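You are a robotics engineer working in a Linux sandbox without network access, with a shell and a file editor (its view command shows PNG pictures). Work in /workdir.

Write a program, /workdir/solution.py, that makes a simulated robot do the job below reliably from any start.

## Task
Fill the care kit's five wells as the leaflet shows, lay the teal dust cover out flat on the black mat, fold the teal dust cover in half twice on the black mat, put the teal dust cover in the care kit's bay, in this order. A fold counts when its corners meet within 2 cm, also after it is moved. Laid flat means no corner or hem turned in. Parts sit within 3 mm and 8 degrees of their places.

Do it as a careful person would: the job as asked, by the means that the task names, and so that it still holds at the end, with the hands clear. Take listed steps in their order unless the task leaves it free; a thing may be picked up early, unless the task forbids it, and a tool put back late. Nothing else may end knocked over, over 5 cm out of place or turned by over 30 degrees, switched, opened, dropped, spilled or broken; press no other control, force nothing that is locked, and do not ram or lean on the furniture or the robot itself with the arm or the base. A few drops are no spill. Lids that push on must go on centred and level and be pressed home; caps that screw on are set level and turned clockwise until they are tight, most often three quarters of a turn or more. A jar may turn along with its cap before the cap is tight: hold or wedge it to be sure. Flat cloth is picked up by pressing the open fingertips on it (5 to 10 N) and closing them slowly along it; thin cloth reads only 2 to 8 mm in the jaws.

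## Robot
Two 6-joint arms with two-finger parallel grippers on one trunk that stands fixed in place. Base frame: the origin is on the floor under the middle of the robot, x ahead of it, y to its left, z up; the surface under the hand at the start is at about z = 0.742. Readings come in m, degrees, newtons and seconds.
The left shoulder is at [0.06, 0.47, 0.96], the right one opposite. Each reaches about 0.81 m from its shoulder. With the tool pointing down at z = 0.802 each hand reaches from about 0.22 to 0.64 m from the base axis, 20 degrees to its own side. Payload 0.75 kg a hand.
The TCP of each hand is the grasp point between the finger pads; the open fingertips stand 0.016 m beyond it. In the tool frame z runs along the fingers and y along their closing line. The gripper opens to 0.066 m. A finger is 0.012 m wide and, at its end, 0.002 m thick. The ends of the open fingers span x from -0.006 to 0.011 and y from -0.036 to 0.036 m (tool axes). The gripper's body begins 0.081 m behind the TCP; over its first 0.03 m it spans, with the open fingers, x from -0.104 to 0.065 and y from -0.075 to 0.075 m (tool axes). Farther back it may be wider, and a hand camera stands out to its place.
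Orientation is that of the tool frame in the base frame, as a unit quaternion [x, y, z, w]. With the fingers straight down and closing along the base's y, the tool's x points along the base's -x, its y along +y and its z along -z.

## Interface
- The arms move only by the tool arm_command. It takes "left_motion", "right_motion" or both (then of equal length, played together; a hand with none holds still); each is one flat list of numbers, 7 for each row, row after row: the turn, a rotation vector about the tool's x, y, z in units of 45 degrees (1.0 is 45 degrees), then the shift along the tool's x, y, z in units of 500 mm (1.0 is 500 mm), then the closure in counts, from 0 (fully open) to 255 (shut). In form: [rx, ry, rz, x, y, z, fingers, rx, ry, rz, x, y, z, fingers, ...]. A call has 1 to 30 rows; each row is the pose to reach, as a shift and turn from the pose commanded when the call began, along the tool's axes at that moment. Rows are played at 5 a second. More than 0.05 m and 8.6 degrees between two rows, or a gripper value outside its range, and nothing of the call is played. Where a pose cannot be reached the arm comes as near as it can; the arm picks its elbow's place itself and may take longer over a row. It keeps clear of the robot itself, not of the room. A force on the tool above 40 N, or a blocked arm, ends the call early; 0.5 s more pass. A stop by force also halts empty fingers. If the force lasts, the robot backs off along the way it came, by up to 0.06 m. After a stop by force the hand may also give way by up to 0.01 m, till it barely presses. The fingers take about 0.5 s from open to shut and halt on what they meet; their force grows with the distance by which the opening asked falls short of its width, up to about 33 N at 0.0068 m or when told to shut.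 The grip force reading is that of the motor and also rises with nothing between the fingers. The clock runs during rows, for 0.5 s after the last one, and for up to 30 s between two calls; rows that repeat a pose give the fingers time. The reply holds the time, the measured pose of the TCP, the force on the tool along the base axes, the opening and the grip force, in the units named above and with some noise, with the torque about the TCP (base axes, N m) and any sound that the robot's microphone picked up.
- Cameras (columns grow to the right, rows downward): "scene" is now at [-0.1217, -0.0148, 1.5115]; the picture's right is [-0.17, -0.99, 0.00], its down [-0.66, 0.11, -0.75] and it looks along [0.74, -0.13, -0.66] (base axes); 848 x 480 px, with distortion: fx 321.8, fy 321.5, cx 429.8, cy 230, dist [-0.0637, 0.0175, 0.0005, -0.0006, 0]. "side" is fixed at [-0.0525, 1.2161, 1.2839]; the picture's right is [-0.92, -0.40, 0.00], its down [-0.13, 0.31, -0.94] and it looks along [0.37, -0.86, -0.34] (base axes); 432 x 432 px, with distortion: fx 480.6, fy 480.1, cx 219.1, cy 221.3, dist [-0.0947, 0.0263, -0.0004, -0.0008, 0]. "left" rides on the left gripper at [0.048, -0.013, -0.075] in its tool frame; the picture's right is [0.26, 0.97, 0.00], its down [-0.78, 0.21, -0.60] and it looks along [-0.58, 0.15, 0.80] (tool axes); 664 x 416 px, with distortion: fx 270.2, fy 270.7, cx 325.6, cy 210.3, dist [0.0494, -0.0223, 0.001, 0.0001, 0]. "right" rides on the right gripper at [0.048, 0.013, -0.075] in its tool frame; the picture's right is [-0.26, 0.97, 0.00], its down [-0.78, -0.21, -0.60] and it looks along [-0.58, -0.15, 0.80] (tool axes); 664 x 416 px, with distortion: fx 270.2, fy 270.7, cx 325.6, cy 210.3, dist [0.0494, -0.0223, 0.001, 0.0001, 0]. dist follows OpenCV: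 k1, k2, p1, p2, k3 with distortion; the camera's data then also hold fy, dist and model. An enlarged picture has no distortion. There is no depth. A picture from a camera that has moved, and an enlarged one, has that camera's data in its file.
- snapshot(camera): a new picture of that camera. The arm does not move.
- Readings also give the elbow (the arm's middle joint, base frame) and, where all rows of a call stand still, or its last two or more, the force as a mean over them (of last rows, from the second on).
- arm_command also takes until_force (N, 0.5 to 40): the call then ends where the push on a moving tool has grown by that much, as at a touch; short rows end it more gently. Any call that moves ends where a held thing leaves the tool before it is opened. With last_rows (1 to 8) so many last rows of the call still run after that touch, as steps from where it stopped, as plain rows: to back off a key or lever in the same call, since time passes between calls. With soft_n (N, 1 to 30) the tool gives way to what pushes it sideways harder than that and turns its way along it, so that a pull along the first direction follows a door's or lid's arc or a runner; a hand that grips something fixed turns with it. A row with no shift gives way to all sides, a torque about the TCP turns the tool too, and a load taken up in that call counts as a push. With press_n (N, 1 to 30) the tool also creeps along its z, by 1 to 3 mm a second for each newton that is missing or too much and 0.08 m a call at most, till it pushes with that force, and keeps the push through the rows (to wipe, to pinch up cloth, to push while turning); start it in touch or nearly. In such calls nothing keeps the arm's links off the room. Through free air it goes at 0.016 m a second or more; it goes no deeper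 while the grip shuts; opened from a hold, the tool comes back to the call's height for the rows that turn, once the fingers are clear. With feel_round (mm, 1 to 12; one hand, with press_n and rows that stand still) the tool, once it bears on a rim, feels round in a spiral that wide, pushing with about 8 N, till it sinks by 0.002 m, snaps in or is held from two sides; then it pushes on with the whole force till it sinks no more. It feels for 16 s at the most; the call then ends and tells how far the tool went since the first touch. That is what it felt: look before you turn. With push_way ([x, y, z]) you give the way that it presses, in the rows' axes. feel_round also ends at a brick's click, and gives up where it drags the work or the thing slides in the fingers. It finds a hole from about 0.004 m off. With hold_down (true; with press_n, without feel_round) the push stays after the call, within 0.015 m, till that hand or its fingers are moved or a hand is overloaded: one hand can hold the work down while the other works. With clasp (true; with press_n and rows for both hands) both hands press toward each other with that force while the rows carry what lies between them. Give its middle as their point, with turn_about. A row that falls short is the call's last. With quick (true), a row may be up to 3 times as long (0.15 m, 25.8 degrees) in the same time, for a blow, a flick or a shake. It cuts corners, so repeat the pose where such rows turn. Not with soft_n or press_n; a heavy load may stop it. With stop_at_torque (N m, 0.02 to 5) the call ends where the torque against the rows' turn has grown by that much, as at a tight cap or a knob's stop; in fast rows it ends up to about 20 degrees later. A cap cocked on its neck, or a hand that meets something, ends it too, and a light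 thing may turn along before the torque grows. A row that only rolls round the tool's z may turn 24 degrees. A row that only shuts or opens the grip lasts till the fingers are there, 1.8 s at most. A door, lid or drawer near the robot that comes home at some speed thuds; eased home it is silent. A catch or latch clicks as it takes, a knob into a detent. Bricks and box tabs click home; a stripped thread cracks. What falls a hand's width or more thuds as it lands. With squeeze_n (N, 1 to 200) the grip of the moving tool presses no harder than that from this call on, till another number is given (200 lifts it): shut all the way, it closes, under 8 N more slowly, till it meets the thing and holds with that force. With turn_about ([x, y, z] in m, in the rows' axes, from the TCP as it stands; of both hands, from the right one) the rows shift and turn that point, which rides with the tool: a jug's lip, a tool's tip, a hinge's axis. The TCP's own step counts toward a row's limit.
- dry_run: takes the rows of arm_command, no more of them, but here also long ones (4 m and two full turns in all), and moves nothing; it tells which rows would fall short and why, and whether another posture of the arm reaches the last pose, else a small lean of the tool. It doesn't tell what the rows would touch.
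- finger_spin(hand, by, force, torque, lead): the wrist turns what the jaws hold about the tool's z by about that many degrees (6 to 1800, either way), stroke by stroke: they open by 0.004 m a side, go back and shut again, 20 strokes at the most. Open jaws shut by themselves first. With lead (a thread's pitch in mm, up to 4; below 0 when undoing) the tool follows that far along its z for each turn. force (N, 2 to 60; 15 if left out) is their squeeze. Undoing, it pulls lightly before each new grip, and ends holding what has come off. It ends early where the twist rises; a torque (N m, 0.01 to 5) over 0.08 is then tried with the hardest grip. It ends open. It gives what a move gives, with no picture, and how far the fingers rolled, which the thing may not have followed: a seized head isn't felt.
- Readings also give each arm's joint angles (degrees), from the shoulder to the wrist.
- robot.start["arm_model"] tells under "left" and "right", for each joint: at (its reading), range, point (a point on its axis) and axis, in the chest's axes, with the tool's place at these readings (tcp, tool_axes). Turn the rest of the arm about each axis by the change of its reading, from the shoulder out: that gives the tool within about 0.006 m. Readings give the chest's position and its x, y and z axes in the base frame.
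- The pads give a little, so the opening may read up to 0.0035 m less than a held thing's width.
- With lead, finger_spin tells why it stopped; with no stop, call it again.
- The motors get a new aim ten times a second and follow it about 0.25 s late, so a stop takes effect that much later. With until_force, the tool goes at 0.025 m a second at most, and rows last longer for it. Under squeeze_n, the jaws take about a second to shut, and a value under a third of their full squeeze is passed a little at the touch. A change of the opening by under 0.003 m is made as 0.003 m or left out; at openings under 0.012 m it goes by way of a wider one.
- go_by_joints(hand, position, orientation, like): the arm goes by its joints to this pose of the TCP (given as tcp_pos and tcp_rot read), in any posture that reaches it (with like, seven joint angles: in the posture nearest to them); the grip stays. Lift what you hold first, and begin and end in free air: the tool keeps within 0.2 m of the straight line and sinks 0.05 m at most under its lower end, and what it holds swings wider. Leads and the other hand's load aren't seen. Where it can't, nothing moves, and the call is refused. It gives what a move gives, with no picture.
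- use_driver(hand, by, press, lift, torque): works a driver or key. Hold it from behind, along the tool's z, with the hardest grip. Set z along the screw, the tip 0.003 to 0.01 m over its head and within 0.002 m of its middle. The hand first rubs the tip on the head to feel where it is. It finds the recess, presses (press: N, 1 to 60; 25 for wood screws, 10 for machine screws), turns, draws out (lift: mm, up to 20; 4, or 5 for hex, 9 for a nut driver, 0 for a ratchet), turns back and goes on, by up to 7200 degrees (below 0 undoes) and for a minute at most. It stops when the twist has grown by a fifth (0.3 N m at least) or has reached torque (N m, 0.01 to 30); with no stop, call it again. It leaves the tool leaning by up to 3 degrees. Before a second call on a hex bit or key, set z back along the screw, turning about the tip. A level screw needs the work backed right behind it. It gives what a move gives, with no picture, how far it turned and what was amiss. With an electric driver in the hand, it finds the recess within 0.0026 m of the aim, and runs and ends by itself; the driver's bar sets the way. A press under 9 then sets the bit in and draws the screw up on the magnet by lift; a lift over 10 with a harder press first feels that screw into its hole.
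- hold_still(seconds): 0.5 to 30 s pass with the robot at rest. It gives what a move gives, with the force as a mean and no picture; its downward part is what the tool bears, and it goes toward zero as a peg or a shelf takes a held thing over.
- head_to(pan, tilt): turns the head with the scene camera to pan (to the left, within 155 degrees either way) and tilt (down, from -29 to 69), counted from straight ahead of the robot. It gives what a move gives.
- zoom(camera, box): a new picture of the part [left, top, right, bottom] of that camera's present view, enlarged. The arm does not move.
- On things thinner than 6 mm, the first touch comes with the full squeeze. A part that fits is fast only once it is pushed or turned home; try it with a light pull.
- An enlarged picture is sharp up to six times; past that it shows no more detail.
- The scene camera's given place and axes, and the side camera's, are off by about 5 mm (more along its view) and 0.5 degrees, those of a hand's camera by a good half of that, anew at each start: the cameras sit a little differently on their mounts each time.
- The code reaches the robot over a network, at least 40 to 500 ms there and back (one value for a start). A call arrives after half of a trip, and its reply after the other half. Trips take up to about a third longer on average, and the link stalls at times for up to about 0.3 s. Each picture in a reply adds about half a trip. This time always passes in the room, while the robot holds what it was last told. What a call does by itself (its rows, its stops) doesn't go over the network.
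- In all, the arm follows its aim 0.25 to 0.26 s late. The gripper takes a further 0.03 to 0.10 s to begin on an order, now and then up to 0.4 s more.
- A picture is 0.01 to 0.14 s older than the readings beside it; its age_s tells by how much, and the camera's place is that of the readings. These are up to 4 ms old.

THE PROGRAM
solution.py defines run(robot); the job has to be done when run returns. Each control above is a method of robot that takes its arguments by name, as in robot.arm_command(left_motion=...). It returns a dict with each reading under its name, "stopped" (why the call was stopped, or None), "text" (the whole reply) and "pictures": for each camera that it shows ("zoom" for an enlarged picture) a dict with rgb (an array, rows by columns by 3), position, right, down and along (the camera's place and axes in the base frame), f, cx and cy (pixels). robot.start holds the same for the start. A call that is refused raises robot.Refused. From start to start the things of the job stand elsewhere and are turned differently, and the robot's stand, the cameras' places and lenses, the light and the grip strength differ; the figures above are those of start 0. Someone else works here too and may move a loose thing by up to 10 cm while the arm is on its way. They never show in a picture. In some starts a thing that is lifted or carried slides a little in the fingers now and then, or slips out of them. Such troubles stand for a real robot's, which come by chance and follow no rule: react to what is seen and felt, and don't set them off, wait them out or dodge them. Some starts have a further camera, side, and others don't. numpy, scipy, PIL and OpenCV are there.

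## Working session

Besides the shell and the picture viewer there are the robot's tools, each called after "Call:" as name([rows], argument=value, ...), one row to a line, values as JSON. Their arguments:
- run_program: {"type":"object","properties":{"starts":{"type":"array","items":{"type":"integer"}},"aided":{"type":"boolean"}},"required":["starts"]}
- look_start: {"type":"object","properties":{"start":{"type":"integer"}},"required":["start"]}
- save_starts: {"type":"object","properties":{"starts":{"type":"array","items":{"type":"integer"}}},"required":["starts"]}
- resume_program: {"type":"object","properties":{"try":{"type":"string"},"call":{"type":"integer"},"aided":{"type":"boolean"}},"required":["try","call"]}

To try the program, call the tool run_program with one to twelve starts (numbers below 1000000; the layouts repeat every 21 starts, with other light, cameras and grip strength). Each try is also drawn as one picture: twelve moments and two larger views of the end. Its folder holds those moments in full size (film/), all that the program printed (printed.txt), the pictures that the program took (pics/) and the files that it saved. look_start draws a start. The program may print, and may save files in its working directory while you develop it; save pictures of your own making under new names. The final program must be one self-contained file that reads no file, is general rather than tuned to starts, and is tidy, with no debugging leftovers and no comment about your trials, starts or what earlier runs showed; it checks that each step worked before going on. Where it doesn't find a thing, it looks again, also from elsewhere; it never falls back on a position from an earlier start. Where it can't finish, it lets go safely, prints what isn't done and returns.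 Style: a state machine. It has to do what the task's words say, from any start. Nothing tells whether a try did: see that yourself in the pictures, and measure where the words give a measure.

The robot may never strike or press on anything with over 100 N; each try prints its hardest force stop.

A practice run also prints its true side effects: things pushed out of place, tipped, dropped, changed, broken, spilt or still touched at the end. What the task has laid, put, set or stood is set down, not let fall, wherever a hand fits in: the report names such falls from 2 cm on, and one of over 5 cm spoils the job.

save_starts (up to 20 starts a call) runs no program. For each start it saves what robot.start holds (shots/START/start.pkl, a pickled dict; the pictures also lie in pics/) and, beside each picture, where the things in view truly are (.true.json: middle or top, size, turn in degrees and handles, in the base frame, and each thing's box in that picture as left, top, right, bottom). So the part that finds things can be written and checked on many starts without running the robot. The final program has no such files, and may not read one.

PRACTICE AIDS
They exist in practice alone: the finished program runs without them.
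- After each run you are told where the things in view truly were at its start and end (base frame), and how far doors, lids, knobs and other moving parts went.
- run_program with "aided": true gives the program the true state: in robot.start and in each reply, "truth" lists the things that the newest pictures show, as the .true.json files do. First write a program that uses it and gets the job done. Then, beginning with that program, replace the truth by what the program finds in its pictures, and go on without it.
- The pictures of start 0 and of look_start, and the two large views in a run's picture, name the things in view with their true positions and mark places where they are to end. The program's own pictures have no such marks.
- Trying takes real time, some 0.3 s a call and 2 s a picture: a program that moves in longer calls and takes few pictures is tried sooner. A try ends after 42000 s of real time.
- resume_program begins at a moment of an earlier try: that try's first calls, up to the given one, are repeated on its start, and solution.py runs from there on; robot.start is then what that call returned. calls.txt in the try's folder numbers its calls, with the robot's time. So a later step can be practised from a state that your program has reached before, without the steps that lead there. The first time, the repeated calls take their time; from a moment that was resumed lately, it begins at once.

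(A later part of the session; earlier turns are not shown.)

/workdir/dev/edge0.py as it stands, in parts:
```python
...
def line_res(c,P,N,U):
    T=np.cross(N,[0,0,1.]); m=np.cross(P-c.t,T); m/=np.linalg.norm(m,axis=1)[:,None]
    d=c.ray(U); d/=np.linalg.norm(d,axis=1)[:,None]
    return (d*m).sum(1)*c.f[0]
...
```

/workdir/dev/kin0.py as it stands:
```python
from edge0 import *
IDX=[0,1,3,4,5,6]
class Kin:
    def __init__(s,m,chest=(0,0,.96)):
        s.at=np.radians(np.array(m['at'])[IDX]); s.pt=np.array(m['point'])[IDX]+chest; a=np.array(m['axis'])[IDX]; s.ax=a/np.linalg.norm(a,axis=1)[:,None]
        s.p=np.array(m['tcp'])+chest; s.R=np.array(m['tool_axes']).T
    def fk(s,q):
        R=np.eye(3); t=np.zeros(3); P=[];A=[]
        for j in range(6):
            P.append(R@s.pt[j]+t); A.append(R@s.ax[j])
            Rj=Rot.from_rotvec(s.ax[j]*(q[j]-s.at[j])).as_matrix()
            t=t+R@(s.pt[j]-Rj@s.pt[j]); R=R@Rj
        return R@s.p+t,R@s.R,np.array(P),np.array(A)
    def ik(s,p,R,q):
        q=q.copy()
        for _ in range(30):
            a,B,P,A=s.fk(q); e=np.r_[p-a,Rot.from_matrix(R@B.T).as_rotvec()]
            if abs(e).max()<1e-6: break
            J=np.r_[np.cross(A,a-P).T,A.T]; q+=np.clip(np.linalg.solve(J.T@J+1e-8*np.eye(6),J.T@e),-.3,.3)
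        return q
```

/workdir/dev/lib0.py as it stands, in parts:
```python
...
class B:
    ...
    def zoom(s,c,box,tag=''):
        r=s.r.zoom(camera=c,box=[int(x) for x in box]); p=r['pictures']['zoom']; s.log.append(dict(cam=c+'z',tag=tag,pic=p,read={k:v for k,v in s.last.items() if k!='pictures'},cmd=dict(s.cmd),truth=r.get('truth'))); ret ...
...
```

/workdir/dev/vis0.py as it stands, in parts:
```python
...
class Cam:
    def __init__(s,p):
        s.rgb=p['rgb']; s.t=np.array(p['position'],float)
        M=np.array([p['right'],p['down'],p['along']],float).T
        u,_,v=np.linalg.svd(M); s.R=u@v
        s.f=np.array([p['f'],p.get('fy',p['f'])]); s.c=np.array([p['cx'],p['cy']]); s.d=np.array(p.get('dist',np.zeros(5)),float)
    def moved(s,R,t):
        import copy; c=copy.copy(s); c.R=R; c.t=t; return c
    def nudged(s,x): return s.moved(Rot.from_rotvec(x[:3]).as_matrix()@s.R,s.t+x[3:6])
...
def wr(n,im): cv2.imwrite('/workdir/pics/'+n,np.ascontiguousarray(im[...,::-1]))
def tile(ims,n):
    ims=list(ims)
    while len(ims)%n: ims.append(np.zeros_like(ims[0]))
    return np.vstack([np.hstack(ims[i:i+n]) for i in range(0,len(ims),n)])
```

```bash
cd /workdir/dev; cat > a5.py <<'E'
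from kin0 import *
for run,my in (('004_start0',.12),('004_start3',-.08)):
    model=pickle.load(open(f'../runs/{run}/log.pkl','rb'))['model']
    D=pickle.load(open(run+'.pkl','rb')); LG=pickle.load(open(f'../runs/{run}/log.pkl','rb'))['log']
    for h in ('left','right'):
        K=Kin(model[h]); V=[]
        for d,e in zip(D,LG):
            if d[0]!=h: continue
            c=Cam(e['pic']); q=np.radians(np.array(d[3][h+'_joint angles'])[IDX]); p,R,P,A=K.fk(q)
            pt=np.array(d[3][h+'_tcp_pos']); Rt=Rot.from_quat(d[3][h+'_tcp_rot']).as_matrix()
            k=abs(line_res(c.nudged(d[7]),d[4],d[5],d[6]))<.4
            com=[(P[1]+P[2])/2,(P[2]+P[4])/2,(P[4]+pt)/2]; ms=[.8,.8,.9]
            tau=np.array([sum(m*np.cross(cc-P[j],[0,0,-9.8])@A[j] for i,(m,cc) in enumerate(zip(ms,com)) if (i>=j-1 if j<3 else i==2)) for j in range(6)])
            V.append((c,pt,Rt,P,A,tau,d[4][k][::2],d[5][k][::2],d[6][k][::2],q))
        def pose(v,x):
            c,pt,Rt,P,A,tau=v[:6]; dq=x[:6]+x[12:18]*tau*.01
            R=np.eye(3);t=np.zeros(3)
            for j in range(6):
                Rj=Rot.from_rotvec(A[j]*dq[j]).as_matrix(); t=t+R@(P[j]-Rj@P[j]); R=R@Rj
            Rb=Rot.from_rotvec(x[18:21]).as_matrix(); t=Rb@(t-P[1])+P[1]+x[21:24]; R=Rb@R
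            return c.moved(R@Rt@Rot.from_rotvec(x[6:9]).as_matrix()@Rt.T@c.R,R@(c.t+Rt@x[9:12])+t)
        def res(v,x):
            c=pose(v,x); P=v[6]+v[7]*[x[24],x[25],0]; P[:,2]-=x[27]*(((c.t-P)*v[7]).sum(1)>0)
            m=np.cross(P-c.t,np.cross(v[7],[0,0,1.]))
            return line_res(c,P,v[7],v[8])+x[26]
        sg=np.r_[[.05]*6,[.006]*3,[.003]*3,[.3]*6,[.02]*3,[.01]*3,.01,.01,1,.01]
        r=least_squares(lambda x:np.r_[np.concatenate([res(v,x) for v in V]),x/sg*.3],np.zeros(28),x_scale=sg,loss='cauchy',f_scale=.3); x=r.x
        print(run,h,'med px %.3f'%np.median(abs(r.fun)),'off',np.round(np.degrees(x[:6]),2),'cam',np.round(np.degrees(x[6:9]),2),np.round(x[9:12]*1e3,1),'g',np.round(x[12:18],2),'base',np.round(np.degrees(x[18:21]),2),np.round(x[21:24]*1e3,1),'MAT',x[24:]*[1e3,1e3,1,1e3])
        print('   per pic',np.round([np.median(abs(res(v,x))) for v in V],2))
L=pickle.load(open('../runs/004_start0/log.pkl','rb'))['log']
ims=[]
for h,sg in (('left',-1),('right',1)):
    es=[e for e in L if e['cam']==h]
    mx=np.max([e['pic']['rgb'] for e in es],0); c=Cam(es[0]['pic']); rd=es[0]['read']
    pt=np.array(rd[h+'_tcp_pos']); Rt=Rot.from_quat(rd[h+'_tcp_rot']).as_matrix()
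    im=cv2.resize(np.clip(mx*2.,0,255).astype(np.uint8),None,fx=2,fy=2)
    for y in (-.033,.033,-.036,.036):
        for x,z in ((-.006,.016),(.006,.016),(.011,.016),(0,0)):
            cv2.circle(im,tuple(int(round(v*2+.5)) for v in c.px(pt+Rt@[x,y,z])),2,(255,0,0) if z else (0,255,0),-1)
    ims.append(im[150:550,200:1100])
wr('a.png',np.vstack(ims))
E
python3 a5.py
```

```text
004_start0 left med px 0.066 off [ 0.77 -0.51  0.65 -2.87  0.48  0.98] cam [-0.03  0.12 -0.04] [-0.9  2.1 -1.6] g [-0.   -0.01 -0.07  0.05 -0.19  0.  ] base [ 0.38  0.26 -0.12] [ 4.  -2.4  0.2] MAT [ 0.6085  0.7952 -0.4694  1.5828]
   per pic [0.04 0.04 0.07 0.04 0.06 0.15 0.06 0.04 0.04 0.06 0.06 0.09 0.1  0.09 0.08 0.05 0.08 0.05 0.11 0.06 0.1  0.07]
004_start0 right med px 0.060 off [ 0.28  0.12  0.62 -1.05 -0.4   0.8 ] cam [-0.1   0.03  0.05] [2.7 0.6 1.7] g [ 0.    0.   -0.08 -0.04 -0.09  0.  ] base [-0.19 -0.42  0.04] [0.9 1.2 0.7] MAT [ 0.5434  0.752  -0.2514  2.3685]
   per pic [0.05 0.09 0.05 0.05 0.07 0.06 0.04 0.06 0.06 0.06 0.08 0.1  0.04 0.05 0.06 0.07 0.04 0.05 0.06 0.1  0.06 0.05]
004_start3 left med px 0.081 off [-1.44 -0.49 -0.08  5.03  0.04 -0.95] cam [0.22 0.07 0.07] [-0.8  2.9  1.4] g [ 0.    0.01 -0.09 -0.01 -0.11  0.  ] base [-0.16  0.49  0.19] [-1.9  4.2 -0.6] MAT [ 0.4458  0.5889 -0.3773  1.4974]
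   per pic [0.06 0.07 0.07 0.08 0.04 0.09 0.1  0.08 0.07 0.09 0.08 0.09 0.11 0.08 0.09 0.14 0.09 0.05 0.06 0.09 0.09 0.16]
004_start3 right med px 0.059 off [-0.09 -0.28  0.24  0.42  1.63 -1.31] cam [-0.1  -0.09 -0.03] [-1.5 -0.7  2.7] g [ 0.    0.02 -0.13  0.04 -0.31  0.  ] base [-0.06  0.07 -0.01] [ 5.3  0.7 -2.5] MAT [-0.0735 -0.2737 -0.0972  0.4517]
   per pic [0.08 0.05 0.05 0.09 0.05 0.1  0.14 0.1  0.05 0.09 0.04 0.06 0.03 0.06 0.07 0.08 0.05 0.06 0.16 0.03 0.03 0.05]
```

View /workdir/pics/a.png

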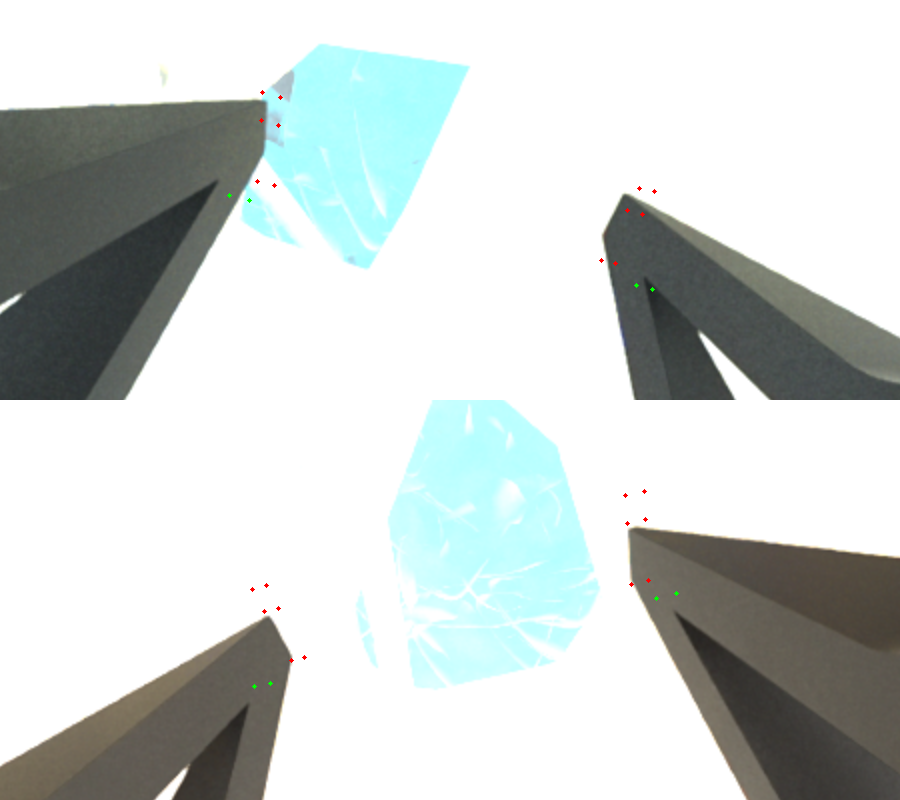

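```bash
cd /workdir/dev
cat > p1_base.py <<'E'
"""Packs a care kit with two arms: five containers into their wells, then the dust cover, spread and folded, into the bay."""
import copy
import itertools
import math

import cv2
import numpy as np
from scipy import ndimage
from scipy.optimize import least_squares, minimize
from scipy.spatial.transform import Rotation

HANDS = ("left", "right")
SIDE = {"left": 1.0, "right": -1.0}
OTHER = {"left": "right", "right": "left"}
UP = np.array([0.0, 0.0, 1.0])

MAT_Z = 0.742
TABLE_Z = MAT_Z - 0.002
MAT_HALF = np.array([0.2, 0.25])
FULL_OPENING = 0.066
TIP = np.array([0.003, 0.0, 0.016])  # middle of the fingers' ends, in the tool frame


class Trouble(Exception):
    """A step did not work."""


# ---------------------------------------------------------------- geometry

def unit(v):
    v = np.asarray(v, float)
    return v / np.maximum(np.linalg.norm(v, axis=-1, keepdims=True), 1e-12)


def length(v):
    return np.linalg.norm(v, axis=-1)


def rot(vector):
    return cv2.Rodrigues(np.asarray(vector, float))[0]


def rotvec(matrix):
    return Rotation.from_matrix(matrix).as_rotvec()


def cross(a, b):
    return a[..., [1, 2, 0]] * b[..., [2, 0, 1]] - a[..., [2, 0, 1]] * b[..., [1, 2, 0]]


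def at(xy, z):
    """Points of the plane, set at height z."""
    xy = np.asarray(xy, float)[..., :2]
    return np.concatenate([xy, np.broadcast_to(np.asarray(z, float)[..., None], xy.shape[:-1] + (1,))], -1)


def heading(v):
    return math.degrees(math.atan2(v[1], v[0]))


def way(degrees):
    return np.array([math.cos(math.radians(degrees)), math.sin(math.radians(degrees))])


def wrap(degrees, period=360.0):
    return (degrees + period / 2) % period - period / 2


def normal_of(v):
    """The plane vector turned a quarter turn to the left."""
    v = np.asarray(v, float)
    return np.stack([-v[..., 1], v[..., 0]], -1)


def attitude(azimuth, tilt=0.0, bank=0.0):
    """Tool axes: fingers down, swung by tilt toward the azimuth and by bank to its left; jaws close across it."""
    a, t, b = np.radians([azimuth, tilt, bank])
    return rot([0, 0, a]) @ rot([b, 0, 0]) @ rot([0, -t, 0]) @ np.diag([-1.0, 1.0, -1.0])


class Camera:
    """One picture, with its lens and pose."""

    def __init__(self, picture):
        self.rgb = picture["rgb"]
        self.pos = np.array(picture["position"], float)
        u, _, v = np.linalg.svd(np.array([picture["right"], picture["down"], picture["along"]], float).T)
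        self.axes = u @ v
        self.focal = np.array([picture["f"], picture.get("fy", picture["f"])], float)
        self.centre = np.array([picture["cx"], picture["cy"]], float)
        self.lens = np.array(picture.get("dist", np.zeros(5)), float)
        self.size = np.array(self.rgb.shape[1::-1])

    def placed(self, axes, pos):
        other = copy.copy(self)
        other.axes, other.pos = axes, pos
        return other

    def _distort(self, x, y):
        k1, k2, p1, p2, k3 = self.lens
        r2 = np.minimum(x * x + y * y, 3.0)
        gain = 1 + r2 * (k1 + r2 * (k2 + r2 * k3))
        return x * gain + 2 * p1 * x * y + p2 * (r2 + 2 * x * x), y * gain + p1 * (r2 + 2 * y * y) + 2 * p2 * x * y

    def pixel(self, points):
        local = (np.asarray(points, float) - self.pos) @ self.axes
        depth = np.maximum(local[..., 2], 1e-3)
        return np.stack(self._distort(local[..., 0] / depth, local[..., 1] / depth), -1) * self.focal + self.centre

    def local_ray(self, pixels):
        seen = (np.asarray(pixels, float) - self.centre) / self.focal
        x, y = seen[..., 0], seen[..., 1]
        for _ in range(6):
            dx, dy = self._distort(x, y)
            x, y = x + seen[..., 0] - dx, y + seen[..., 1] - dy
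        return unit(np.stack([x, y, np.ones_like(x)], -1))

    def ray(self, pixels):
        return self.local_ray(pixels) @ self.axes.T

    def ground(self, pixels, z):
        ray = self.ray(pixels)
        return self.pos + ray * ((z - self.pos[2]) / ray[..., 2])[..., None]

    def shows(self, points, margin=0.0):
        pixels = self.pixel(points)
        ahead = (np.asarray(points) - self.pos) @ self.axes[:, 2] > 0.02
        return ahead & (pixels >= margin).all(-1) & (pixels <= self.size - 1 - margin).all(-1)

    def light(self):
        """The picture in linear light."""
        return (self.rgb.astype(np.float32) / 255) ** 2.2


def sample(image, pixels, outside=np.nan, order=1):
    return ndimage.map_coordinates(image, [pixels[..., 1], pixels[..., 0]], order=order, cval=outside, output=float)


class Grid:
    """A raster over the table: rows run along x, columns along y."""

    def __init__(self, low, high, cell):
        self.low, self.cell = np.asarray(low, float), cell
        self.shape = tuple(np.ceil((np.asarray(high) - self.low) / cell).astype(int))
        self.xy = self.place(np.stack(np.indices(self.shape), -1))

    def place(self, index):
        return self.low + np.asarray(index, float) * self.cell

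    def index(self, xy):
        return (np.asarray(xy, float)[..., :2] - self.low) / self.cell

    def read(self, image, xy, outside=0.0, order=0):
        return sample(image, np.atleast_2d(self.index(xy))[..., ::-1], outside, order)

    def view(self, camera, z, image=None):
        """The camera's picture (or an image of its size), laid onto the plane at height z."""
        pixels = camera.pixel(at(self.xy, z)).astype(np.float32)
        return cv2.remap(camera.rgb if image is None else image, pixels[..., 0], pixels[..., 1], cv2.INTER_LINEAR)

    def fill(self, polygon):
        mask = np.zeros(self.shape, np.uint8)
        cv2.fillPoly(mask, [np.round(self.index(polygon)[:, ::-1] * 16).astype(np.int32)], 1, shift=4)
        return mask > 0

E
cat > p2_arm.py <<'E'

# ---------------------------------------------------------------- arms

JOINTS = [0, 1, 3, 4, 5, 6]
WRIST_BACK = 0.2  # from the TCP back to the wrist


class Arm:
    """Kinematics of one arm, as its motors read it and as it truly stands.

    The fit holds: six joint offsets, a turn and a shift of the arm's foot, a turn and a shift of the
    hand camera on its mount, and the flex of elbow and wrist under the arm's weight.
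    """

    FIT_MEAN = np.r_[np.zeros(18), -0.001, -0.002]
    FIT_SPREAD = np.r_[[0.02, 0.01, 0.01, 0.06, 0.02, 0.02], [0.008] * 3, [0.008] * 3, [0.004] * 3, [0.002] * 3,
                       0.0005, 0.001]

    def __init__(self, name, start):
        model, chest = start["arm_model"][name], np.array(start["chest position"], float)
        frame = np.array(start["chest axes"], float).T
        self.name = name
        self.zero = np.radians(np.array(model["at"], float)[JOINTS])
        self.limits = np.radians(np.array(model["range"], float)[JOINTS])
        self.points = np.array(model["point"], float)[JOINTS] @ frame.T + chest
        self.axes = unit(np.array(model["axis"], float)[JOINTS]) @ frame.T
        self.tcp = frame @ model["tcp"] + chest
        self.tool = Rotation.from_matrix(frame @ np.array(model["tool_axes"], float).T).as_matrix()
        self.shoulder = self.points[1]
        self.fit = self.FIT_MEAN.copy()
        self.grip = 0.0
        self.read(start)
        self.aim = self.q.copy()

    def read(self, reply):
        rough = np.radians(np.array(reply[self.name + "_joint angles"], float)[JOINTS])
        self.read_pos = np.array(reply[self.name + "_tcp_pos"], float)
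        pos, axes, points, ways = self.chain(rough)
        shift = self.jacobian(pos, points, ways)[:3]
        self.q = rough + shift.T @ np.linalg.solve(shift @ shift.T + 1e-3 * np.eye(3), self.read_pos - pos)
        self.read_axes = self.chain(self.q)[1]
        self.opening = reply[self.name + "_width"]
        self.force = np.array(reply[self.name + "_wrist_force"], float)

    def chain(self, q):
        """Tool pose, joint places and joint axes for the joint angles q."""
        turn, shift = np.eye(3), np.zeros(3)
        points, ways = np.empty((6, 3)), np.empty((6, 3))
        for j in range(6):
            points[j], ways[j] = turn @ self.points[j] + shift, turn @ self.axes[j]
            turn = turn @ rot(self.axes[j] * (q[j] - self.zero[j]))
            shift = points[j] - turn @ self.points[j]
        return turn @ self.tcp + shift, turn @ self.tool, points, ways

    @staticmethod
    def jacobian(pos, points, ways):
        return np.vstack([cross(ways, pos - points).T, ways.T])

    @staticmethod
    def load(pos, points, ways):
        """Rough torque of the arm's own weight on each joint."""
        middles = np.array([points[1] + points[2], points[2] + points[4], points[4] + pos]) / 2
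        carried = np.array([[1, 1, 1], [1, 1, 1], [0, 1, 1], [0, 0, 1], [0, 0, 1], [0, 0, 1]]) * [7.8, 7.8, 8.8]
        lever = carried @ middles - carried.sum(1)[:, None] * points
        return lever[:, 0] * ways[:, 1] - lever[:, 1] * ways[:, 0]

    def true_chain(self, q, fit=None):
        fit = self.fit if fit is None else fit
        pos, _, points, ways = self.chain(q)
        flex = self.load(pos, points, ways) * [0, 0, fit[18], 0, fit[19], 0]
        pos, axes, points, ways = self.chain(q + fit[:6] + flex)
        turn = rot(fit[6:9])
        shift = self.shoulder + fit[9:12] - turn @ self.shoulder
        return turn @ pos + shift, turn @ axes, points @ turn.T + shift, ways @ turn.T

    @property
    def pose(self):
        return self.true_chain(self.q)[:2]

    @property
    def tip(self):
        pos, axes = self.pose
        return pos + axes @ TIP

    def camera_pose(self, q, mount, fit=None):
        """True pose of the hand camera, whose stated place in the tool frame is mount."""
        fit = self.fit if fit is None else fit
        pos, axes = self.true_chain(q, fit)[:2]
        return axes @ rot(fit[12:15]) @ mount[0], pos + axes @ (mount[1] + fit[15:18])

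    def solve(self, pos, axes, q):
        """Joint readings, near q, at which the tool truly has this pose; None where it is out of reach."""
        q = np.array(q, float)
        for _ in range(25):
            now, now_axes, points, ways = self.true_chain(q)
            error = np.r_[pos - now, cv2.Rodrigues(axes @ now_axes.T)[0].ravel()]
            if abs(error).max() < 5e-5:
                spare = np.radians([3, 3, 8, 3, 3, 3])
                return q if (q > self.limits[:, 0] + spare).all() and (q < self.limits[:, 1] - spare).all() else None
            jac = self.jacobian(now, points, ways)
            step = np.linalg.solve(jac.T @ jac + 1e-6 * np.eye(6), jac.T @ error)
            q += step * min(1.0, 0.4 / abs(step).max())
        return None

    def stretch(self, pos, axes):
        """Distance from the shoulder to the wrist."""
        return length(pos - WRIST_BACK * axes[..., 2] - self.shoulder)

    def bearing(self, pos):
        return heading(np.asarray(pos)[:2] - self.shoulder[:2])

    def guess(self, pos, axes):
        """Joint angles near the pose, with the elbow up and the forearm not rolled."""
        side, wrist = SIDE[self.name], pos - WRIST_BACK * axes[:, 2] - self.shoulder
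        bearing = heading(wrist)
        half = math.acos(min(length(wrist) / 0.607, 0.99))
        rise = math.atan2(wrist[2], length(wrist[:2]))
        lift, bend = math.pi / 2 - rise - half, 2 * half
        tilt = math.atan2(axes[:2, 2] @ way(bearing), -axes[2, 2])
        roll = wrap(heading(axes[:2, 1]) - 90 - bearing)
        return np.array([-side * math.radians(bearing), lift, bend, 0.0, math.pi - lift - bend - tilt,
                         side * math.radians(roll)])

    def posture(self, pos, axes):
        """Joint readings for the pose, or None."""
        if not 0.2 < self.stretch(pos, axes) < 0.6:
            return None
        return self.solve(pos, axes, self.guess(pos, axes))

    def play(self, q):
        """How far each joint sags beyond its aim, and how far friction lets it trail."""
        pos, _, points, ways = self.chain(q)
        load = self.load(pos, points, ways)
        sag = np.array([0, 0.18 * load[1], 0.1 * load[2], 0, 0, 0])
        trail = np.array([0.16, 0.35 + 0.1 * abs(load[1]), 0.45, 0.22, 0.25, 0.25])
        return np.radians(sag), np.radians(trail)


def blend(start, goal, share):
    """The pose part of the way between two poses."""
    return start[0] + (goal[0] - start[0]) * share, start[1] @ rot(rotvec(start[1].T @ goal[1]) * share)


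def counts(opening):
    return float(np.clip(255 * (1 - opening / FULL_OPENING), 0, 255))


class Rig:
    """The robot's controls, in true coordinates and with the joints' sag and friction made up for."""

    def __init__(self, robot):
        self.robot = robot
        self.arms = {name: Arm(name, robot.start) for name in HANDS}
        self.stopped = None
        self.head_turn, self.head_shift = np.eye(3), np.zeros(3)
        self.head = None

    def __getitem__(self, name):
        return self.arms[name]

    def note(self, reply):
        for arm in self.arms.values():
            arm.read(reply)
        self.stopped = reply["stopped"]
        return reply

    def wait(self, seconds):
        self.note(self.robot.hold_still(seconds=seconds))

    def jump(self, name, q):
        """Goes to a posture by the joints, in free air; after it the arm's aim is known exactly."""
        arm = self[name]
        aim = q - arm.play(q)[0]
        pos, axes = arm.chain(aim)[:2]
        like = np.insert(np.degrees(aim), 2, 0.0)
        self.note(self.robot.go_by_joints(hand=name, position=pos.tolist(), like=like.tolist(),
                                          orientation=Rotation.from_matrix(axes).as_quat().tolist()))
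        arm.aim = aim

    def send(self, tracks, **options):
        """Plays rows of joint aims and a grip, one list for each hand. False if the robot stopped early."""
        rows = {name: [np.r_[self[name].aim, self[name].grip]] for name in tracks}
        for k in range(len(next(iter(tracks.values())))):
            parts = 1
            for name, track in tracks.items():
                before, after = self[name].chain(rows[name][-1]), self[name].chain(track[k])
                turn = math.degrees(length(rotvec(before[1].T @ after[1])))
                parts = max(parts, math.ceil(length(after[0] - before[0]) / 0.048), math.ceil(turn / 8.3))
            for name, track in tracks.items():
                rows[name] += list(np.linspace(rows[name][-1], track[k], parts + 1)[1:])
        total = len(next(iter(rows.values()))) - 1
        size = math.ceil(total / math.ceil(total / 30))
        for first in range(1, total + 1, size):
            motions = {}
            for name, track in rows.items():
                arm = self[name]
                origin, frame = arm.chain(arm.aim)[:2]
                motions[name + "_motion"] = flat = []
                for row in track[first:first + size]:
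                    pos, axes = arm.chain(row)[:2]
                    flat += np.r_[np.degrees(rotvec(frame.T @ axes)) / 45, (pos - origin) @ frame / 0.5, row[6]].tolist()
            self.note(self.robot.arm_command(**motions, **options))
            for name, track in rows.items():
                arm, last = self[name], track[first:first + size][-1]
                arm.aim, arm.grip = last[:6], last[6]
                if self.stopped:
                    arm.aim = arm.q - arm.play(arm.q)[0]
            if self.stopped:
                return False
        return True

    def trace(self, paths, speed, spin):
        """Joint readings, row by row, that take each hand along its path of poses; the hands keep in step."""
        now = {name: self[name].pose for name in paths}
        postures = {name: [self[name].q] for name in paths}
        legs = len(next(iter(paths.values())))
        spans = []
        for leg in range(legs):
            span = 1e-6
            for name, path in paths.items():
                start, goal = path[leg - 1] if leg else now[name], path[leg]
                span = max(span, length(goal[0] - start[0]) / speed,
                           math.degrees(length(rotvec(start[1].T @ goal[1]))) / spin)
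            spans.append(span)
        times = np.r_[0, np.cumsum(spans)]
        for moment in np.linspace(0, times[-1], max(1, math.ceil(times[-1] / 0.2)) + 1)[1:]:
            leg = min(int(np.searchsorted(times, moment)) - 1, legs - 1)
            for name, path in paths.items():
                pose = blend(path[leg - 1] if leg else now[name], path[leg], (moment - times[leg]) / spans[leg])
                q = self[name].solve(*pose, postures[name][-1])
                if q is None:
                    raise Trouble(f"the {name} hand cannot reach {np.round(pose[0], 3)}")
                postures[name].append(q)
        return postures

    def aims(self, name, postures, grip=None):
        """Rows that lead each joint by as much as it will trail."""
        arm, rows = self[name], []
        grips = np.linspace(arm.grip, arm.grip if grip is None else grip, len(postures))[1:]
        for before, q, closure in zip(postures, postures[1:], grips):
            sag, trail = arm.play(q)
            rows.append(np.r_[q - sag + trail * np.clip((q - before) / 0.0008, -1, 1), closure])
        return rows

    def move(self, paths, speed=0.18, spin=36.0, opening=None, **options):
        """Takes hands along straight legs through the given true poses. False if the robot stopped early."""
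        postures = self.trace(paths, speed, spin)
        grip = None if opening is None else counts(opening)
        return self.send({name: self.aims(name, postures[name], grip) for name in paths}, **options)

    def settle(self, goals, within=0.0008, tries=4):
        """Works off what is left between the hands and their goals, in free air."""
        for _ in range(tries):
            tracks = {}
            for name, goal in goals.items():
                arm = self[name]
                q = arm.solve(*goal, arm.q)
                if q is None or (length(arm.pose[0] - goal[0]) < within and abs(q - arm.q).max() < 0.012):
                    continue
                sag, trail = arm.play(arm.q)
                error = q - arm.q
                lead = (arm.aim + sag - arm.q) * np.sign(error)
                lead = np.where(lead > 0.5 * trail, np.minimum(lead, 2 * trail), 0.85 * trail)
                aim = np.where(abs(error) > 0.0006, q - sag + lead * np.sign(error), arm.aim)
                tracks[name] = [np.r_[aim, arm.grip]]
            if not tracks or not self.send(tracks):
                return

    def jaws(self, names, opening, rows=1, **options):
        """Changes the opening over so many rows while the arms hold their aims."""
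        tracks = {name: [np.r_[self[name].aim, closure]
                         for closure in np.linspace(self[name].grip, counts(opening), rows + 1)[1:]] for name in names}
        return self.send(tracks, **options)

    def turn_head(self, pan, tilt):
        self.note(self.robot.head_to(pan=pan, tilt=tilt))
        self.wait(0.5)

    def _true_camera(self, name, picture):
        camera = Camera(picture)
        if name == "scene":
            return camera.placed(camera.axes @ self.head_turn, camera.pos + camera.axes @ self.head_shift)
        arm = self[name]
        camera.mount = arm.read_axes.T @ camera.axes, (camera.pos - arm.read_pos) @ arm.read_axes
        camera.q, camera.opening = arm.q, arm.opening
        camera.axes, camera.pos = arm.camera_pose(arm.q, camera.mount)
        return camera

    def look(self, name):
        camera = self._true_camera(name, self.robot.snapshot(camera=name)["pictures"][name])
        if name == "scene":
            self.head = camera
        return camera

    def enlarge(self, points, margin=6):
        """An enlarged picture from the head camera that holds all these points."""
        pixels = self.head.pixel(points)
        low = np.clip(pixels.min(0) - margin, 0, self.head.size - 21)
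        high = np.clip(pixels.max(0) + margin, low + 20, self.head.size - 1)
        reply = self.robot.zoom(camera="scene", box=[int(v) for v in (*low, *high)])
        return self._true_camera("scene", reply["pictures"]["zoom"])

E
cat > a6.py <<'E'
exec(open('p1_base.py').read()+open('p2_arm.py').read())
import pickle,time
np.set_printoptions(precision=4,suppress=True,linewidth=200)
for s in (0,11):
    st=pickle.load(open(f'../shots/{s}/start.pkl','rb'))
    for h in HANDS:
        a=Arm(h,st)
        for p,R in (([.35,0,.9],attitude(-SIDE[h]*40,20)),([.3,SIDE[h]*.6,1.05],attitude(10)),([.45,SIDE[h]*.2,.8],attitude(50,10,10))):
            p=np.array(p); t=time.time(); q=a.posture(p,R); print(h,np.degrees(a.guess(p,R)).round(),None if q is None else np.degrees(q).round(),round(time.time()-t,4))
        q=a.q.copy(); q[2]=0; print('reach',length(a.chain(q)[2][4]-a.shoulder),length(a.tcp-a.points[4]))
L=pickle.load(open('../runs/004_start0/log.pkl','rb'))['log']
es=[e for e in L if e['cam']=='left']; c=Camera(es[0]['pic']); rd=es[0]['read']
pt=np.array(rd['left_tcp_pos']); Rt=Rotation.from_quat(rd['left_tcp_rot']).as_matrix()
c=c.placed(Rt.T@c.axes,(c.pos-pt)@Rt+[-.0009,.002,-.0016]); mx=np.max([e['pic']['rgb'] for e in es],0)
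ims=[]
for y in (.033,-.033):
    Z,X=np.meshgrid(np.arange(-.08,.03,.00025),np.arange(-.06,.04,.00025),indexing='ij')
    u=c.pixel(np.stack([X,0*X+y,Z],-1)).astype(np.float32); im=cv2.remap(np.clip(mx*2.,0,255).astype(np.uint8),u[...,0],u[...,1],1)
    im[::40]=(255,0,0); im[:,::40]=(255,0,0); im[320]=(0,255,0); im[:,240]=(0,255,0); ims.append(im)
cv2.imwrite('../pics/a.png',np.hstack(ims)[...,::-1])
E
python3 a6.py
```

```text
left [61. 41. 68.  0. 52. 21.] [61. 31. 79. -9. 52. 25.] 0.0013
left [-28.  -6.  98.   0.  88. -18.] [-28. -16. 109.  -0.  87. -19.] 0.0008
left [39. 53. 66.  0. 70. 89.] [ 39.  42.  78. -11.  70.  93.] 0.0009
reach 0.6029651351520252 0.19970843747823974
right [61. 41. 68.  0. 52. 21.] [61. 31. 79. -9. 52. 25.] 0.0011
right [-28.  -6.  98.   0.  88. -38.] [-28. -16. 109.  -0.  87. -39.] 0.0008
right [ 29.  44.  83.   0.  47. -21.] [ 29.  33.  95.  17.  48. -31.] 0.0011
reach 0.6029747727821101 0.19972468550482175
left [61. 41. 68.  0. 52. 21.] [61. 31. 79. -9. 52. 25.] 0.0012
left [-28.  -6.  98.   0.  88. -18.] [-28. -16. 109.  -0.  87. -18.] 0.0009
left [39. 53. 66.  0. 70. 89.] [ 39.  42.  78. -11.  70.  93.] 0.0009
reach 0.6029171807619859 0.19973071871897924
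right [61. 42. 68.  0. 52. 21.] [61. 31. 79. -9. 52. 25.] 0.0011
right [-28.  -6.  98.   0.  88. -38.] [-28. -16. 109.  -0.  87. -38.] 0.0008
right [ 29.  44.  83.   0.  47. -21.] [ 29.  33.  95.  17.  48. -31.] 0.0011
reach 0.6030369303857163 0.19971264356569915
```

View /workdir/pics/a.png

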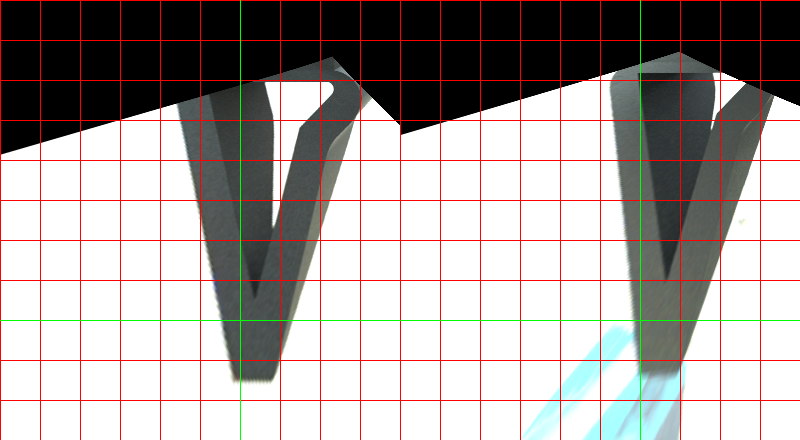

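```bash
cd /workdir/dev; python3 - <<'E'
s=open('p2_arm.py').read()
s=s.replace("""        half = math.acos(min(length(wrist) / 0.607, 0.99))""","""        half = math.acos(min(length(wrist) / 0.606, 0.99))""")
s=s.replace("lift, bend = math.pi / 2 - rise - half, 2 * half","lift, bend = math.pi / 2 - rise - half, 2 * half + ELBOW_STRAIGHT")
s=s.replace("lift, bend = math.pi / 2 - rise - half, 2 * half + ELBOW_STRAIGHT","lift, bend = math.pi / 2 - rise - half - ELBOW_STRAIGHT, 2 * half + ELBOW_STRAIGHT")
s=s.replace("WRIST_BACK = 0.2  # from the TCP back to the wrist\n","WRIST_BACK = 0.2  # from the TCP back to the wrist\nELBOW_STRAIGHT = math.radians(11)\n")
s=s.replace("np.radians([3, 3, 8, 3, 3, 3])","np.radians([3, 3, 3, 3, 3, 3])").replace("                spare = np.radians([3, 3, 3, 3, 3, 3])\n                return q if (q > self.limits[:, 0] + spare).all() and (q < self.limits[:, 1] - spare).all() else None","                free = (q > self.limits[:, 0] + 0.05).all() and (q < self.limits[:, 1] - 0.05).all()\n                return q if free and q[2] > ELBOW_STRAIGHT + 0.15 else None")
open('p2_arm.py','w').write(s)
E
cat > p3_survey.py <<'E'

# ---------------------------------------------------------------- the mat, and calibration against it

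class Mat:
    """The black mat: its middle and turn fix the frame in which all else is measured."""

    def __init__(self, centre, turn):
        self.centre, self.turn = np.array(centre, float), turn
        self.axes = np.array([way(turn), way(turn + 90)])

    def place(self, local):
        return self.centre + np.asarray(local, float) @ self.axes

    def local(self, xy):
        return (np.asarray(xy, float)[..., :2] - self.centre) @ self.axes.T

    def outline(self, grow=0.0):
        return self.place((MAT_HALF + grow) * [[-1, -1], [1, -1], [1, 1], [-1, 1]])

    def rim(self, step=0.012):
        """Points along the straight parts of the edges, and the outward way at each."""
        points, outward = [], []
        for axis, sign in itertools.product((0, 1), (-1, 1)):
            reach = MAT_HALF[1 - axis] - 0.025
            for along in np.arange(-reach, reach, step):
                points.append(np.roll([sign * MAT_HALF[axis], along], axis))
                outward.append(np.roll([sign, 0], axis))
        return at(self.place(points), MAT_Z), at(np.array(outward) @ self.axes, 0.0)


def finger_shade(camera, margin=0.004):
    """Mask of the pixels of a hand camera's picture that its own fingers may cover."""
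    arm_axes = camera.axes @ camera.mount[0].T
    arm_pos = camera.pos - arm_axes @ camera.mount[1]
    mask = np.zeros(camera.rgb.shape[:2], np.uint8)
    for side in (-1, 1):
        for near, far in zip(np.linspace(0.016 + margin, -0.055, 9), np.linspace(0.016 + margin, -0.055, 9)[1:]):
            corners = [[0.003 + sx * (0.006 + margin + 0.25 * (0.016 - z)),
                        side * (camera.opening / 2 + (0.003 + margin + 0.45 * (0.016 - z) if outer else -margin)), z]
                       for z in (near, far) for sx in (-1, 1) for outer in (0, 1)]
            pixels = np.clip(camera.pixel(arm_pos + np.array(corners) @ arm_axes.T), -2000, 2000)
            cv2.fillConvexPoly(mask, cv2.convexHull(pixels.astype(np.int32)), 1)
    return mask > 0


def brightness(camera):
    """The picture's brightness, as a share of the table's; pixels behind the fingers are NaN."""
    value = cv2.GaussianBlur(camera.light().mean(2), (0, 0), 0.6)
    if hasattr(camera, "mount"):
        value[finger_shade(camera)] = np.nan
    return value / np.nanpercentile(value, 95)


def find_rim(camera, value, points, outward, reach):
    """Where the step from dark mat to light table lies near each rim point: (point numbers, pixels)."""
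    pixels = camera.pixel(points)
    across = unit(normal_of(camera.pixel(points + 0.001 * cross(outward, UP)) - pixels))
    across *= np.sign(((camera.pixel(points + 0.001 * outward) - pixels) * across).sum(1))[:, None]
    steps = np.arange(-reach - 3, reach + 3.01, 0.5)
    profiles = sample(value, pixels[:, None] + steps[:, None] * across[:, None])
    inside, outside = profiles[:, :-12], profiles[:, 12:]
    with np.errstate(invalid="ignore"):
        rise = np.where((inside < 0.3) & (outside > 0.4) & (outside > 3 * inside), outside - inside, 0.0)
    numbers, found = [], []
    for i in np.flatnonzero((rise.max(1) > 0) & camera.shows(points, -reach)):
        k = int(np.argmax(rise[i] > 0.8 * rise[i].max()))
        k += int(np.argmax(rise[i, k:k + 6]))
        part = profiles[i, k:k + 13]
        if np.isnan(part).any():
            continue
        middle = (part[0] + part[-1]) / 2
        j = int(np.argmax(part > middle))
        numbers.append(i)
        found.append(pixels[i] + across[i] * (steps[k + j - 1] + 0.5 * (middle - part[j - 1]) / (part[j] - part[j - 1])))
    return np.array(numbers, int), np.array(found).reshape(-1, 2)


def rim_misfit(axes, pos, points, outward, rays):
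    """Angles by which the rays, given in the camera's axes, miss the mat's edges."""
    faces_camera = ((pos - points) * outward).sum(1) > 0
    edge = points - np.outer(faces_camera, UP) * (MAT_Z - TABLE_Z)
    return (unit(cross(edge - pos, cross(outward, UP))) * (rays @ axes.T)).sum(1)


def find_mat(camera):
    """The dark rectangle of the mat's size with light table all round it, or None."""
    grid = Grid([0.1, -0.9], [1.0, 0.9], 0.004)
    plan = grid.view(camera, MAT_Z, camera.light().mean(2))
    plan = np.clip(plan / np.percentile(plan, 90), 0, 1)
    best = 0.3, None
    for turn in range(-24, 25, 2):
        probe, patch = Mat([0, 0], turn), Grid([-0.3, -0.34], [0.302, 0.342], grid.cell)
        inner = patch.fill(probe.outline(-0.004)) & ~patch.fill(probe.outline(-0.03))
        outer = patch.fill(probe.outline(0.016)) & ~patch.fill(probe.outline(0.004))
        score = cv2.filter2D(plan, -1, (outer / outer.sum() - inner / inner.sum()).astype(np.float32),
                             borderType=cv2.BORDER_CONSTANT)
        if score.max() > best[0]:
            best = score.max(), Mat(grid.place(np.unravel_index(score.argmax(), score.shape)), turn)
    return best[1]


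def fit_head(camera, mat):
    """Height, pitch and roll of the head camera and the mat's place, from the mat's edges: (camera, mat) or None."""
    def state(x):
        return camera.placed(rot([x[0], x[1], 0]) @ camera.axes, camera.pos + x[2] * UP), Mat(x[3:5], x[5])

    def misfit(x):
        seen, guess = state(x)
        points, outward = guess.rim(0.005)
        return rim_misfit(seen.axes, seen.pos, points[numbers], outward[numbers], rays) * camera.focal[0]

    value, x = brightness(camera), np.r_[0, 0, 0, mat.centre, mat.turn]
    for reach, scale in ((30, 3.0), (8, 1.0), (3, 0.3)):
        seen, guess = state(x)
        numbers, pixels = find_rim(seen, value, *guess.rim(0.005), reach)
        if len(numbers) < 180:
            return None
        rays = camera.local_ray(pixels)
        result = least_squares(misfit, x, loss="cauchy", f_scale=scale, x_scale=[0.01] * 5 + [1])
        x = result.x
    return state(x) if np.median(abs(result.fun)) < 0.4 and abs(x[2]) < 0.03 else None


def lookouts(arm, mat, count, seed):
    """Varied poses over the mat from which the hand camera sees much of its rim, in a short order."""
    random, points = np.random.default_rng(seed), mat.rim(0.03)[0]
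    mount = np.array([[0.26, 0.97, 0], [-0.78, 0.21, -0.6], [-0.58, 0.15, 0.8]]).T
    mount = mount * np.outer([1, SIDE[arm.name], 1], [SIDE[arm.name], 1, 1])
    options = []
    while len(options) < 12 * count:
        pos = np.array([random.uniform(0.24, 0.46), mat.centre[1] + random.uniform(-0.3, 0.3), random.uniform(0.92, 1.1)])
        axes = attitude(arm.bearing(pos), random.uniform(-12, 35), random.uniform(-22, 22))
        axes = axes @ rot(UP * math.radians(random.uniform(-70, 70)))
        local = (points - pos - axes @ [0.048, 0, -0.075]) @ axes @ mount
        seen = (abs(local[:, 0]) < 1.1 * local[:, 2]) & (local[:, 1] > -0.72 * local[:, 2]) & (local[:, 1] < 0.3 * local[:, 2])
        if seen.mean() > 0.25 and 0.3 < arm.stretch(pos, axes) < 0.585 and SIDE[arm.name] * pos[1] > -0.1:
            q = arm.posture(pos, axes)
            if q is not None:
                options.append((q, (pos, axes)))
    spread = np.array([q for q, _ in options])
    spread = (spread - spread.mean(0)) / spread.std(0)
    chosen = [int(length(spread).argmax())]
    while len(chosen) < count:
        chosen.append(int(length(spread[:, None] - spread[chosen]).min(1).argmax()))
    tour, q = [], arm.q
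    while chosen:
        nearest = min(chosen, key=lambda i: abs(options[i][0] - q).max())
        chosen.remove(nearest)
        q = options[nearest][0]
        tour.append(options[nearest])
    return tour


def fit_arm(arm, mat, cameras):
    """Sets the arm's fit so that the mat's edges fall right in all these pictures; returns the misfit in pixels."""
    points, outward = mat.rim()
    values = [brightness(camera) for camera in cameras]

    def misfit(fit):
        parts = [rim_misfit(*arm.camera_pose(camera.q, camera.mount, fit), points[numbers], outward[numbers], rays)
                 * camera.focal[0] for camera, numbers, rays in sights]
        return np.concatenate(parts)

    def weighted(fit):
        miss = misfit(fit)
        robust = np.sign(miss) * scale * np.sqrt(np.log1p((miss / scale) ** 2))
        return np.r_[robust, 0.5 * scale * (fit - arm.FIT_MEAN) / arm.FIT_SPREAD]

    fit = arm.FIT_MEAN.copy()
    for reach, scale in ((40, 8.0), (20, 3.0), (8, 1.0), (3, 0.4)):
        sights = []
        for camera, value in zip(cameras, values):
            numbers, pixels = find_rim(camera.placed(*arm.camera_pose(camera.q, camera.mount, fit)), value,
                                       points, outward, reach)
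            sights.append((camera, numbers, camera.local_ray(pixels)))
        if sum(len(numbers) for _, numbers, _ in sights) < 20 * len(cameras):
            return math.inf
        fit = least_squares(weighted, fit, x_scale=arm.FIT_SPREAD, max_nfev=10, ftol=1e-4).x
    arm.fit = fit
    return float(np.percentile(abs(misfit(fit)), 75))

E
cat > a7.py <<'E'
exec(open('p1_base.py').read()+open('p2_arm.py').read()+open('p3_survey.py').read())
import pickle,time
np.set_printoptions(precision=4,suppress=True,linewidth=200)
for s in range(21):
    st=pickle.load(open(f'../shots/{s}/start.pkl','rb'))
    t=time.time(); m=find_mat(Camera(st['pictures']['scene'])); print(s,m and (m.centre,m.turn),round(time.time()-t,2),end='; ')
print()
for run,s,my in (('004_start0',0,.12),('004_start3',3,-.08)):
    st=pickle.load(open(f'../shots/{s}/start.pkl','rb')); L=pickle.load(open(f'../runs/{run}/log.pkl','rb'))['log']
    c=Camera(L[0]['pic']); m=find_mat(c); c2,m=fit_head(c,m); print(m.centre,m.turn,c2.pos-c.pos)
    rig=Rig(type('R',(),dict(start=st)))
    for h in HANDS:
        cams=[]
        for e in L:
            if e['cam']==h: rig.note(e['read']); cams.append(rig._true_camera(h,e['pic']))
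        a=rig[h]; tips=[]
        for sel in (cams,cams[:10],cams[10:20]):
            t=time.time(); r=fit_arm(a,m,sel); 
            tips.append([a.true_chain(a.guess(np.array(p),attitude(a.bearing(p),20)))[0] for p in ([.35,0,.76],[.55,SIDE[h]*.1,.76],[.35,SIDE[h]*.55,.78])])
            print(h,round(r,2),round(time.time()-t,1),np.degrees(a.fit[:6]).round(2),(a.fit[15:18]*1e3).round(1),(1e3*(np.array(tips[-1])-tips[0])).round(1).ravel())
        t=time.time(); T=lookouts(a,m,10,0); print(time.time()-t)
im=cams[3].rgb.copy(); im[finger_shade(cams[3])]//=2; im[finger_shade(cams[3]),0]+=80; cv2.imwrite('../pics/a.png',im[...,::-1])
E
python3 a7.py
```

```text
0 (array([0.472, 0.112]), 0) 0.28; 1 (array([0.476, 0.072]), 0) 0.27; 2 (array([ 0.484, -0.18 ]), 0) 0.27; 3 (array([ 0.476, -0.08 ]), 0) 0.26; 4 (array([ 0.484, -0.084]), 0) 0.27; 5 (array([ 0.468, -0.084]), 0) 0.27; 6 (array([0.496, 0.112]), 0) 0.27; 7 (array([ 0.48 , -0.088]), 0) 0.26; 8 (array([0.48 , 0.124]), 0) 0.26; 9 (array([0.476, 0.112]), 0) 0.27; 10 (array([ 0.464, -0.076]), 0) 0.26; 11 (array([ 0.476, -0.072]), 0) 0.26; 12 (array([ 0.464, -0.08 ]), -2) 0.26; 13 (array([0.476, 0.116]), 0) 0.26; 14 (array([ 0.464, -0.08 ]), 0) 0.26; 15 (array([0.48 , 0.116]), 0) 0.26; 16 (array([ 0.476, -0.084]), 0) 0.26; 17 (array([0.48 , 0.132]), 0) 0.26; 18 (array([ 0.472, -0.076]), 0) 0.27; 19 (array([0.472, 0.112]), 0) 0.26; 20 (array([ 0.48 , -0.084]), 0) 0.27; 
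[0.4824 0.1257] 0.2771074414555599 [0.     0.     0.0077]
left 0.12 2.6 [ 0.52 -0.55  0.6  -2.86  0.62  0.96] [-0.7  2.  -2.4] [0. 0. 0. 0. 0. 0. 0. 0. 0.]
left 0.11 1.1 [ 0.5  -0.62  0.68 -2.88  0.61  0.94] [-0.7  2.  -2.1] [-0.1 -0.1  0.1 -0.1 -0.   0.2 -0.6 -0.1  0.2]
left 0.11 1.1 [ 0.52 -0.39  0.59 -2.83  0.63  0.91] [-0.8  2.  -1.6] [ 0.1  0.5  0.7 -0.1  0.4  0.7 -0.1  0.   0.2]
0.1311490535736084
right 0.12 2.1 [ 0.51  0.44  0.38 -1.04 -0.35  0.82] [2.6 0.6 1.3] [0. 0. 0. 0. 0. 0. 0. 0. 0.]
right 0.1 1.0 [ 0.5   0.36  0.35 -1.02 -0.29  0.79] [2.6 0.7 1.5] [ 0.1 -0.   0.2  0.1 -0.1  0.2  0.2 -0.2  0.1]
right 0.1 1.1 [ 0.55  0.47  0.55 -1.03 -0.33  0.87] [2.7 0.6 0.4] [ 0.1  0.  -1.1  0.3  0.3 -0.9 -0.   0.2 -1.1]
0.15792584419250488
[ 0.481  -0.0797] -0.10410040216753584 [0.     0.     0.0015]
left 0.14 2.2 [-1.3  -0.15 -0.26  5.03  0.1  -1.02] [-0.7  2.7  0.4] [0. 0. 0. 0. 0. 0. 0. 0. 0.]
left 0.11 1.1 [-1.3  -0.12 -0.29  5.05  0.16 -1.  ] [-0.4  2.8 -0. ] [ 0.2 -0.3 -0.5  0.2 -0.3 -0.3  0.3 -0.4 -0.6]
left 0.13 1.1 [-1.3  -0.14 -0.08  4.98  0.04 -1.01] [-1.   2.7  1.3] [-0.2  0.5  0.8 -0.1  0.4  0.8 -0.8  0.1  0.6]
0.14493370056152344
right 0.13 2.2 [-0.17 -0.04  0.1   0.41  1.65 -1.27] [-1.2 -0.8  1.6] [0. 0. 0. 0. 0. 0. 0. 0. 0.]
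right 0.12 1.4 [-0.14 -0.11  0.27  0.4   1.54 -1.24] [-1.2 -0.7  2.5] [-0.1 -0.2  1.2 -0.1  0.1  1.1 -0.3  0.4  1.1]
right 0.11 1.3 [-0.17  0.07  0.2   0.41  1.58 -1.3 ] [-1.3 -0.8  1.9] [-0.2 -0.4  0.  -0.2 -0.3  0.2 -0.6 -0.1 -0.2]
0.1356797218322754
```

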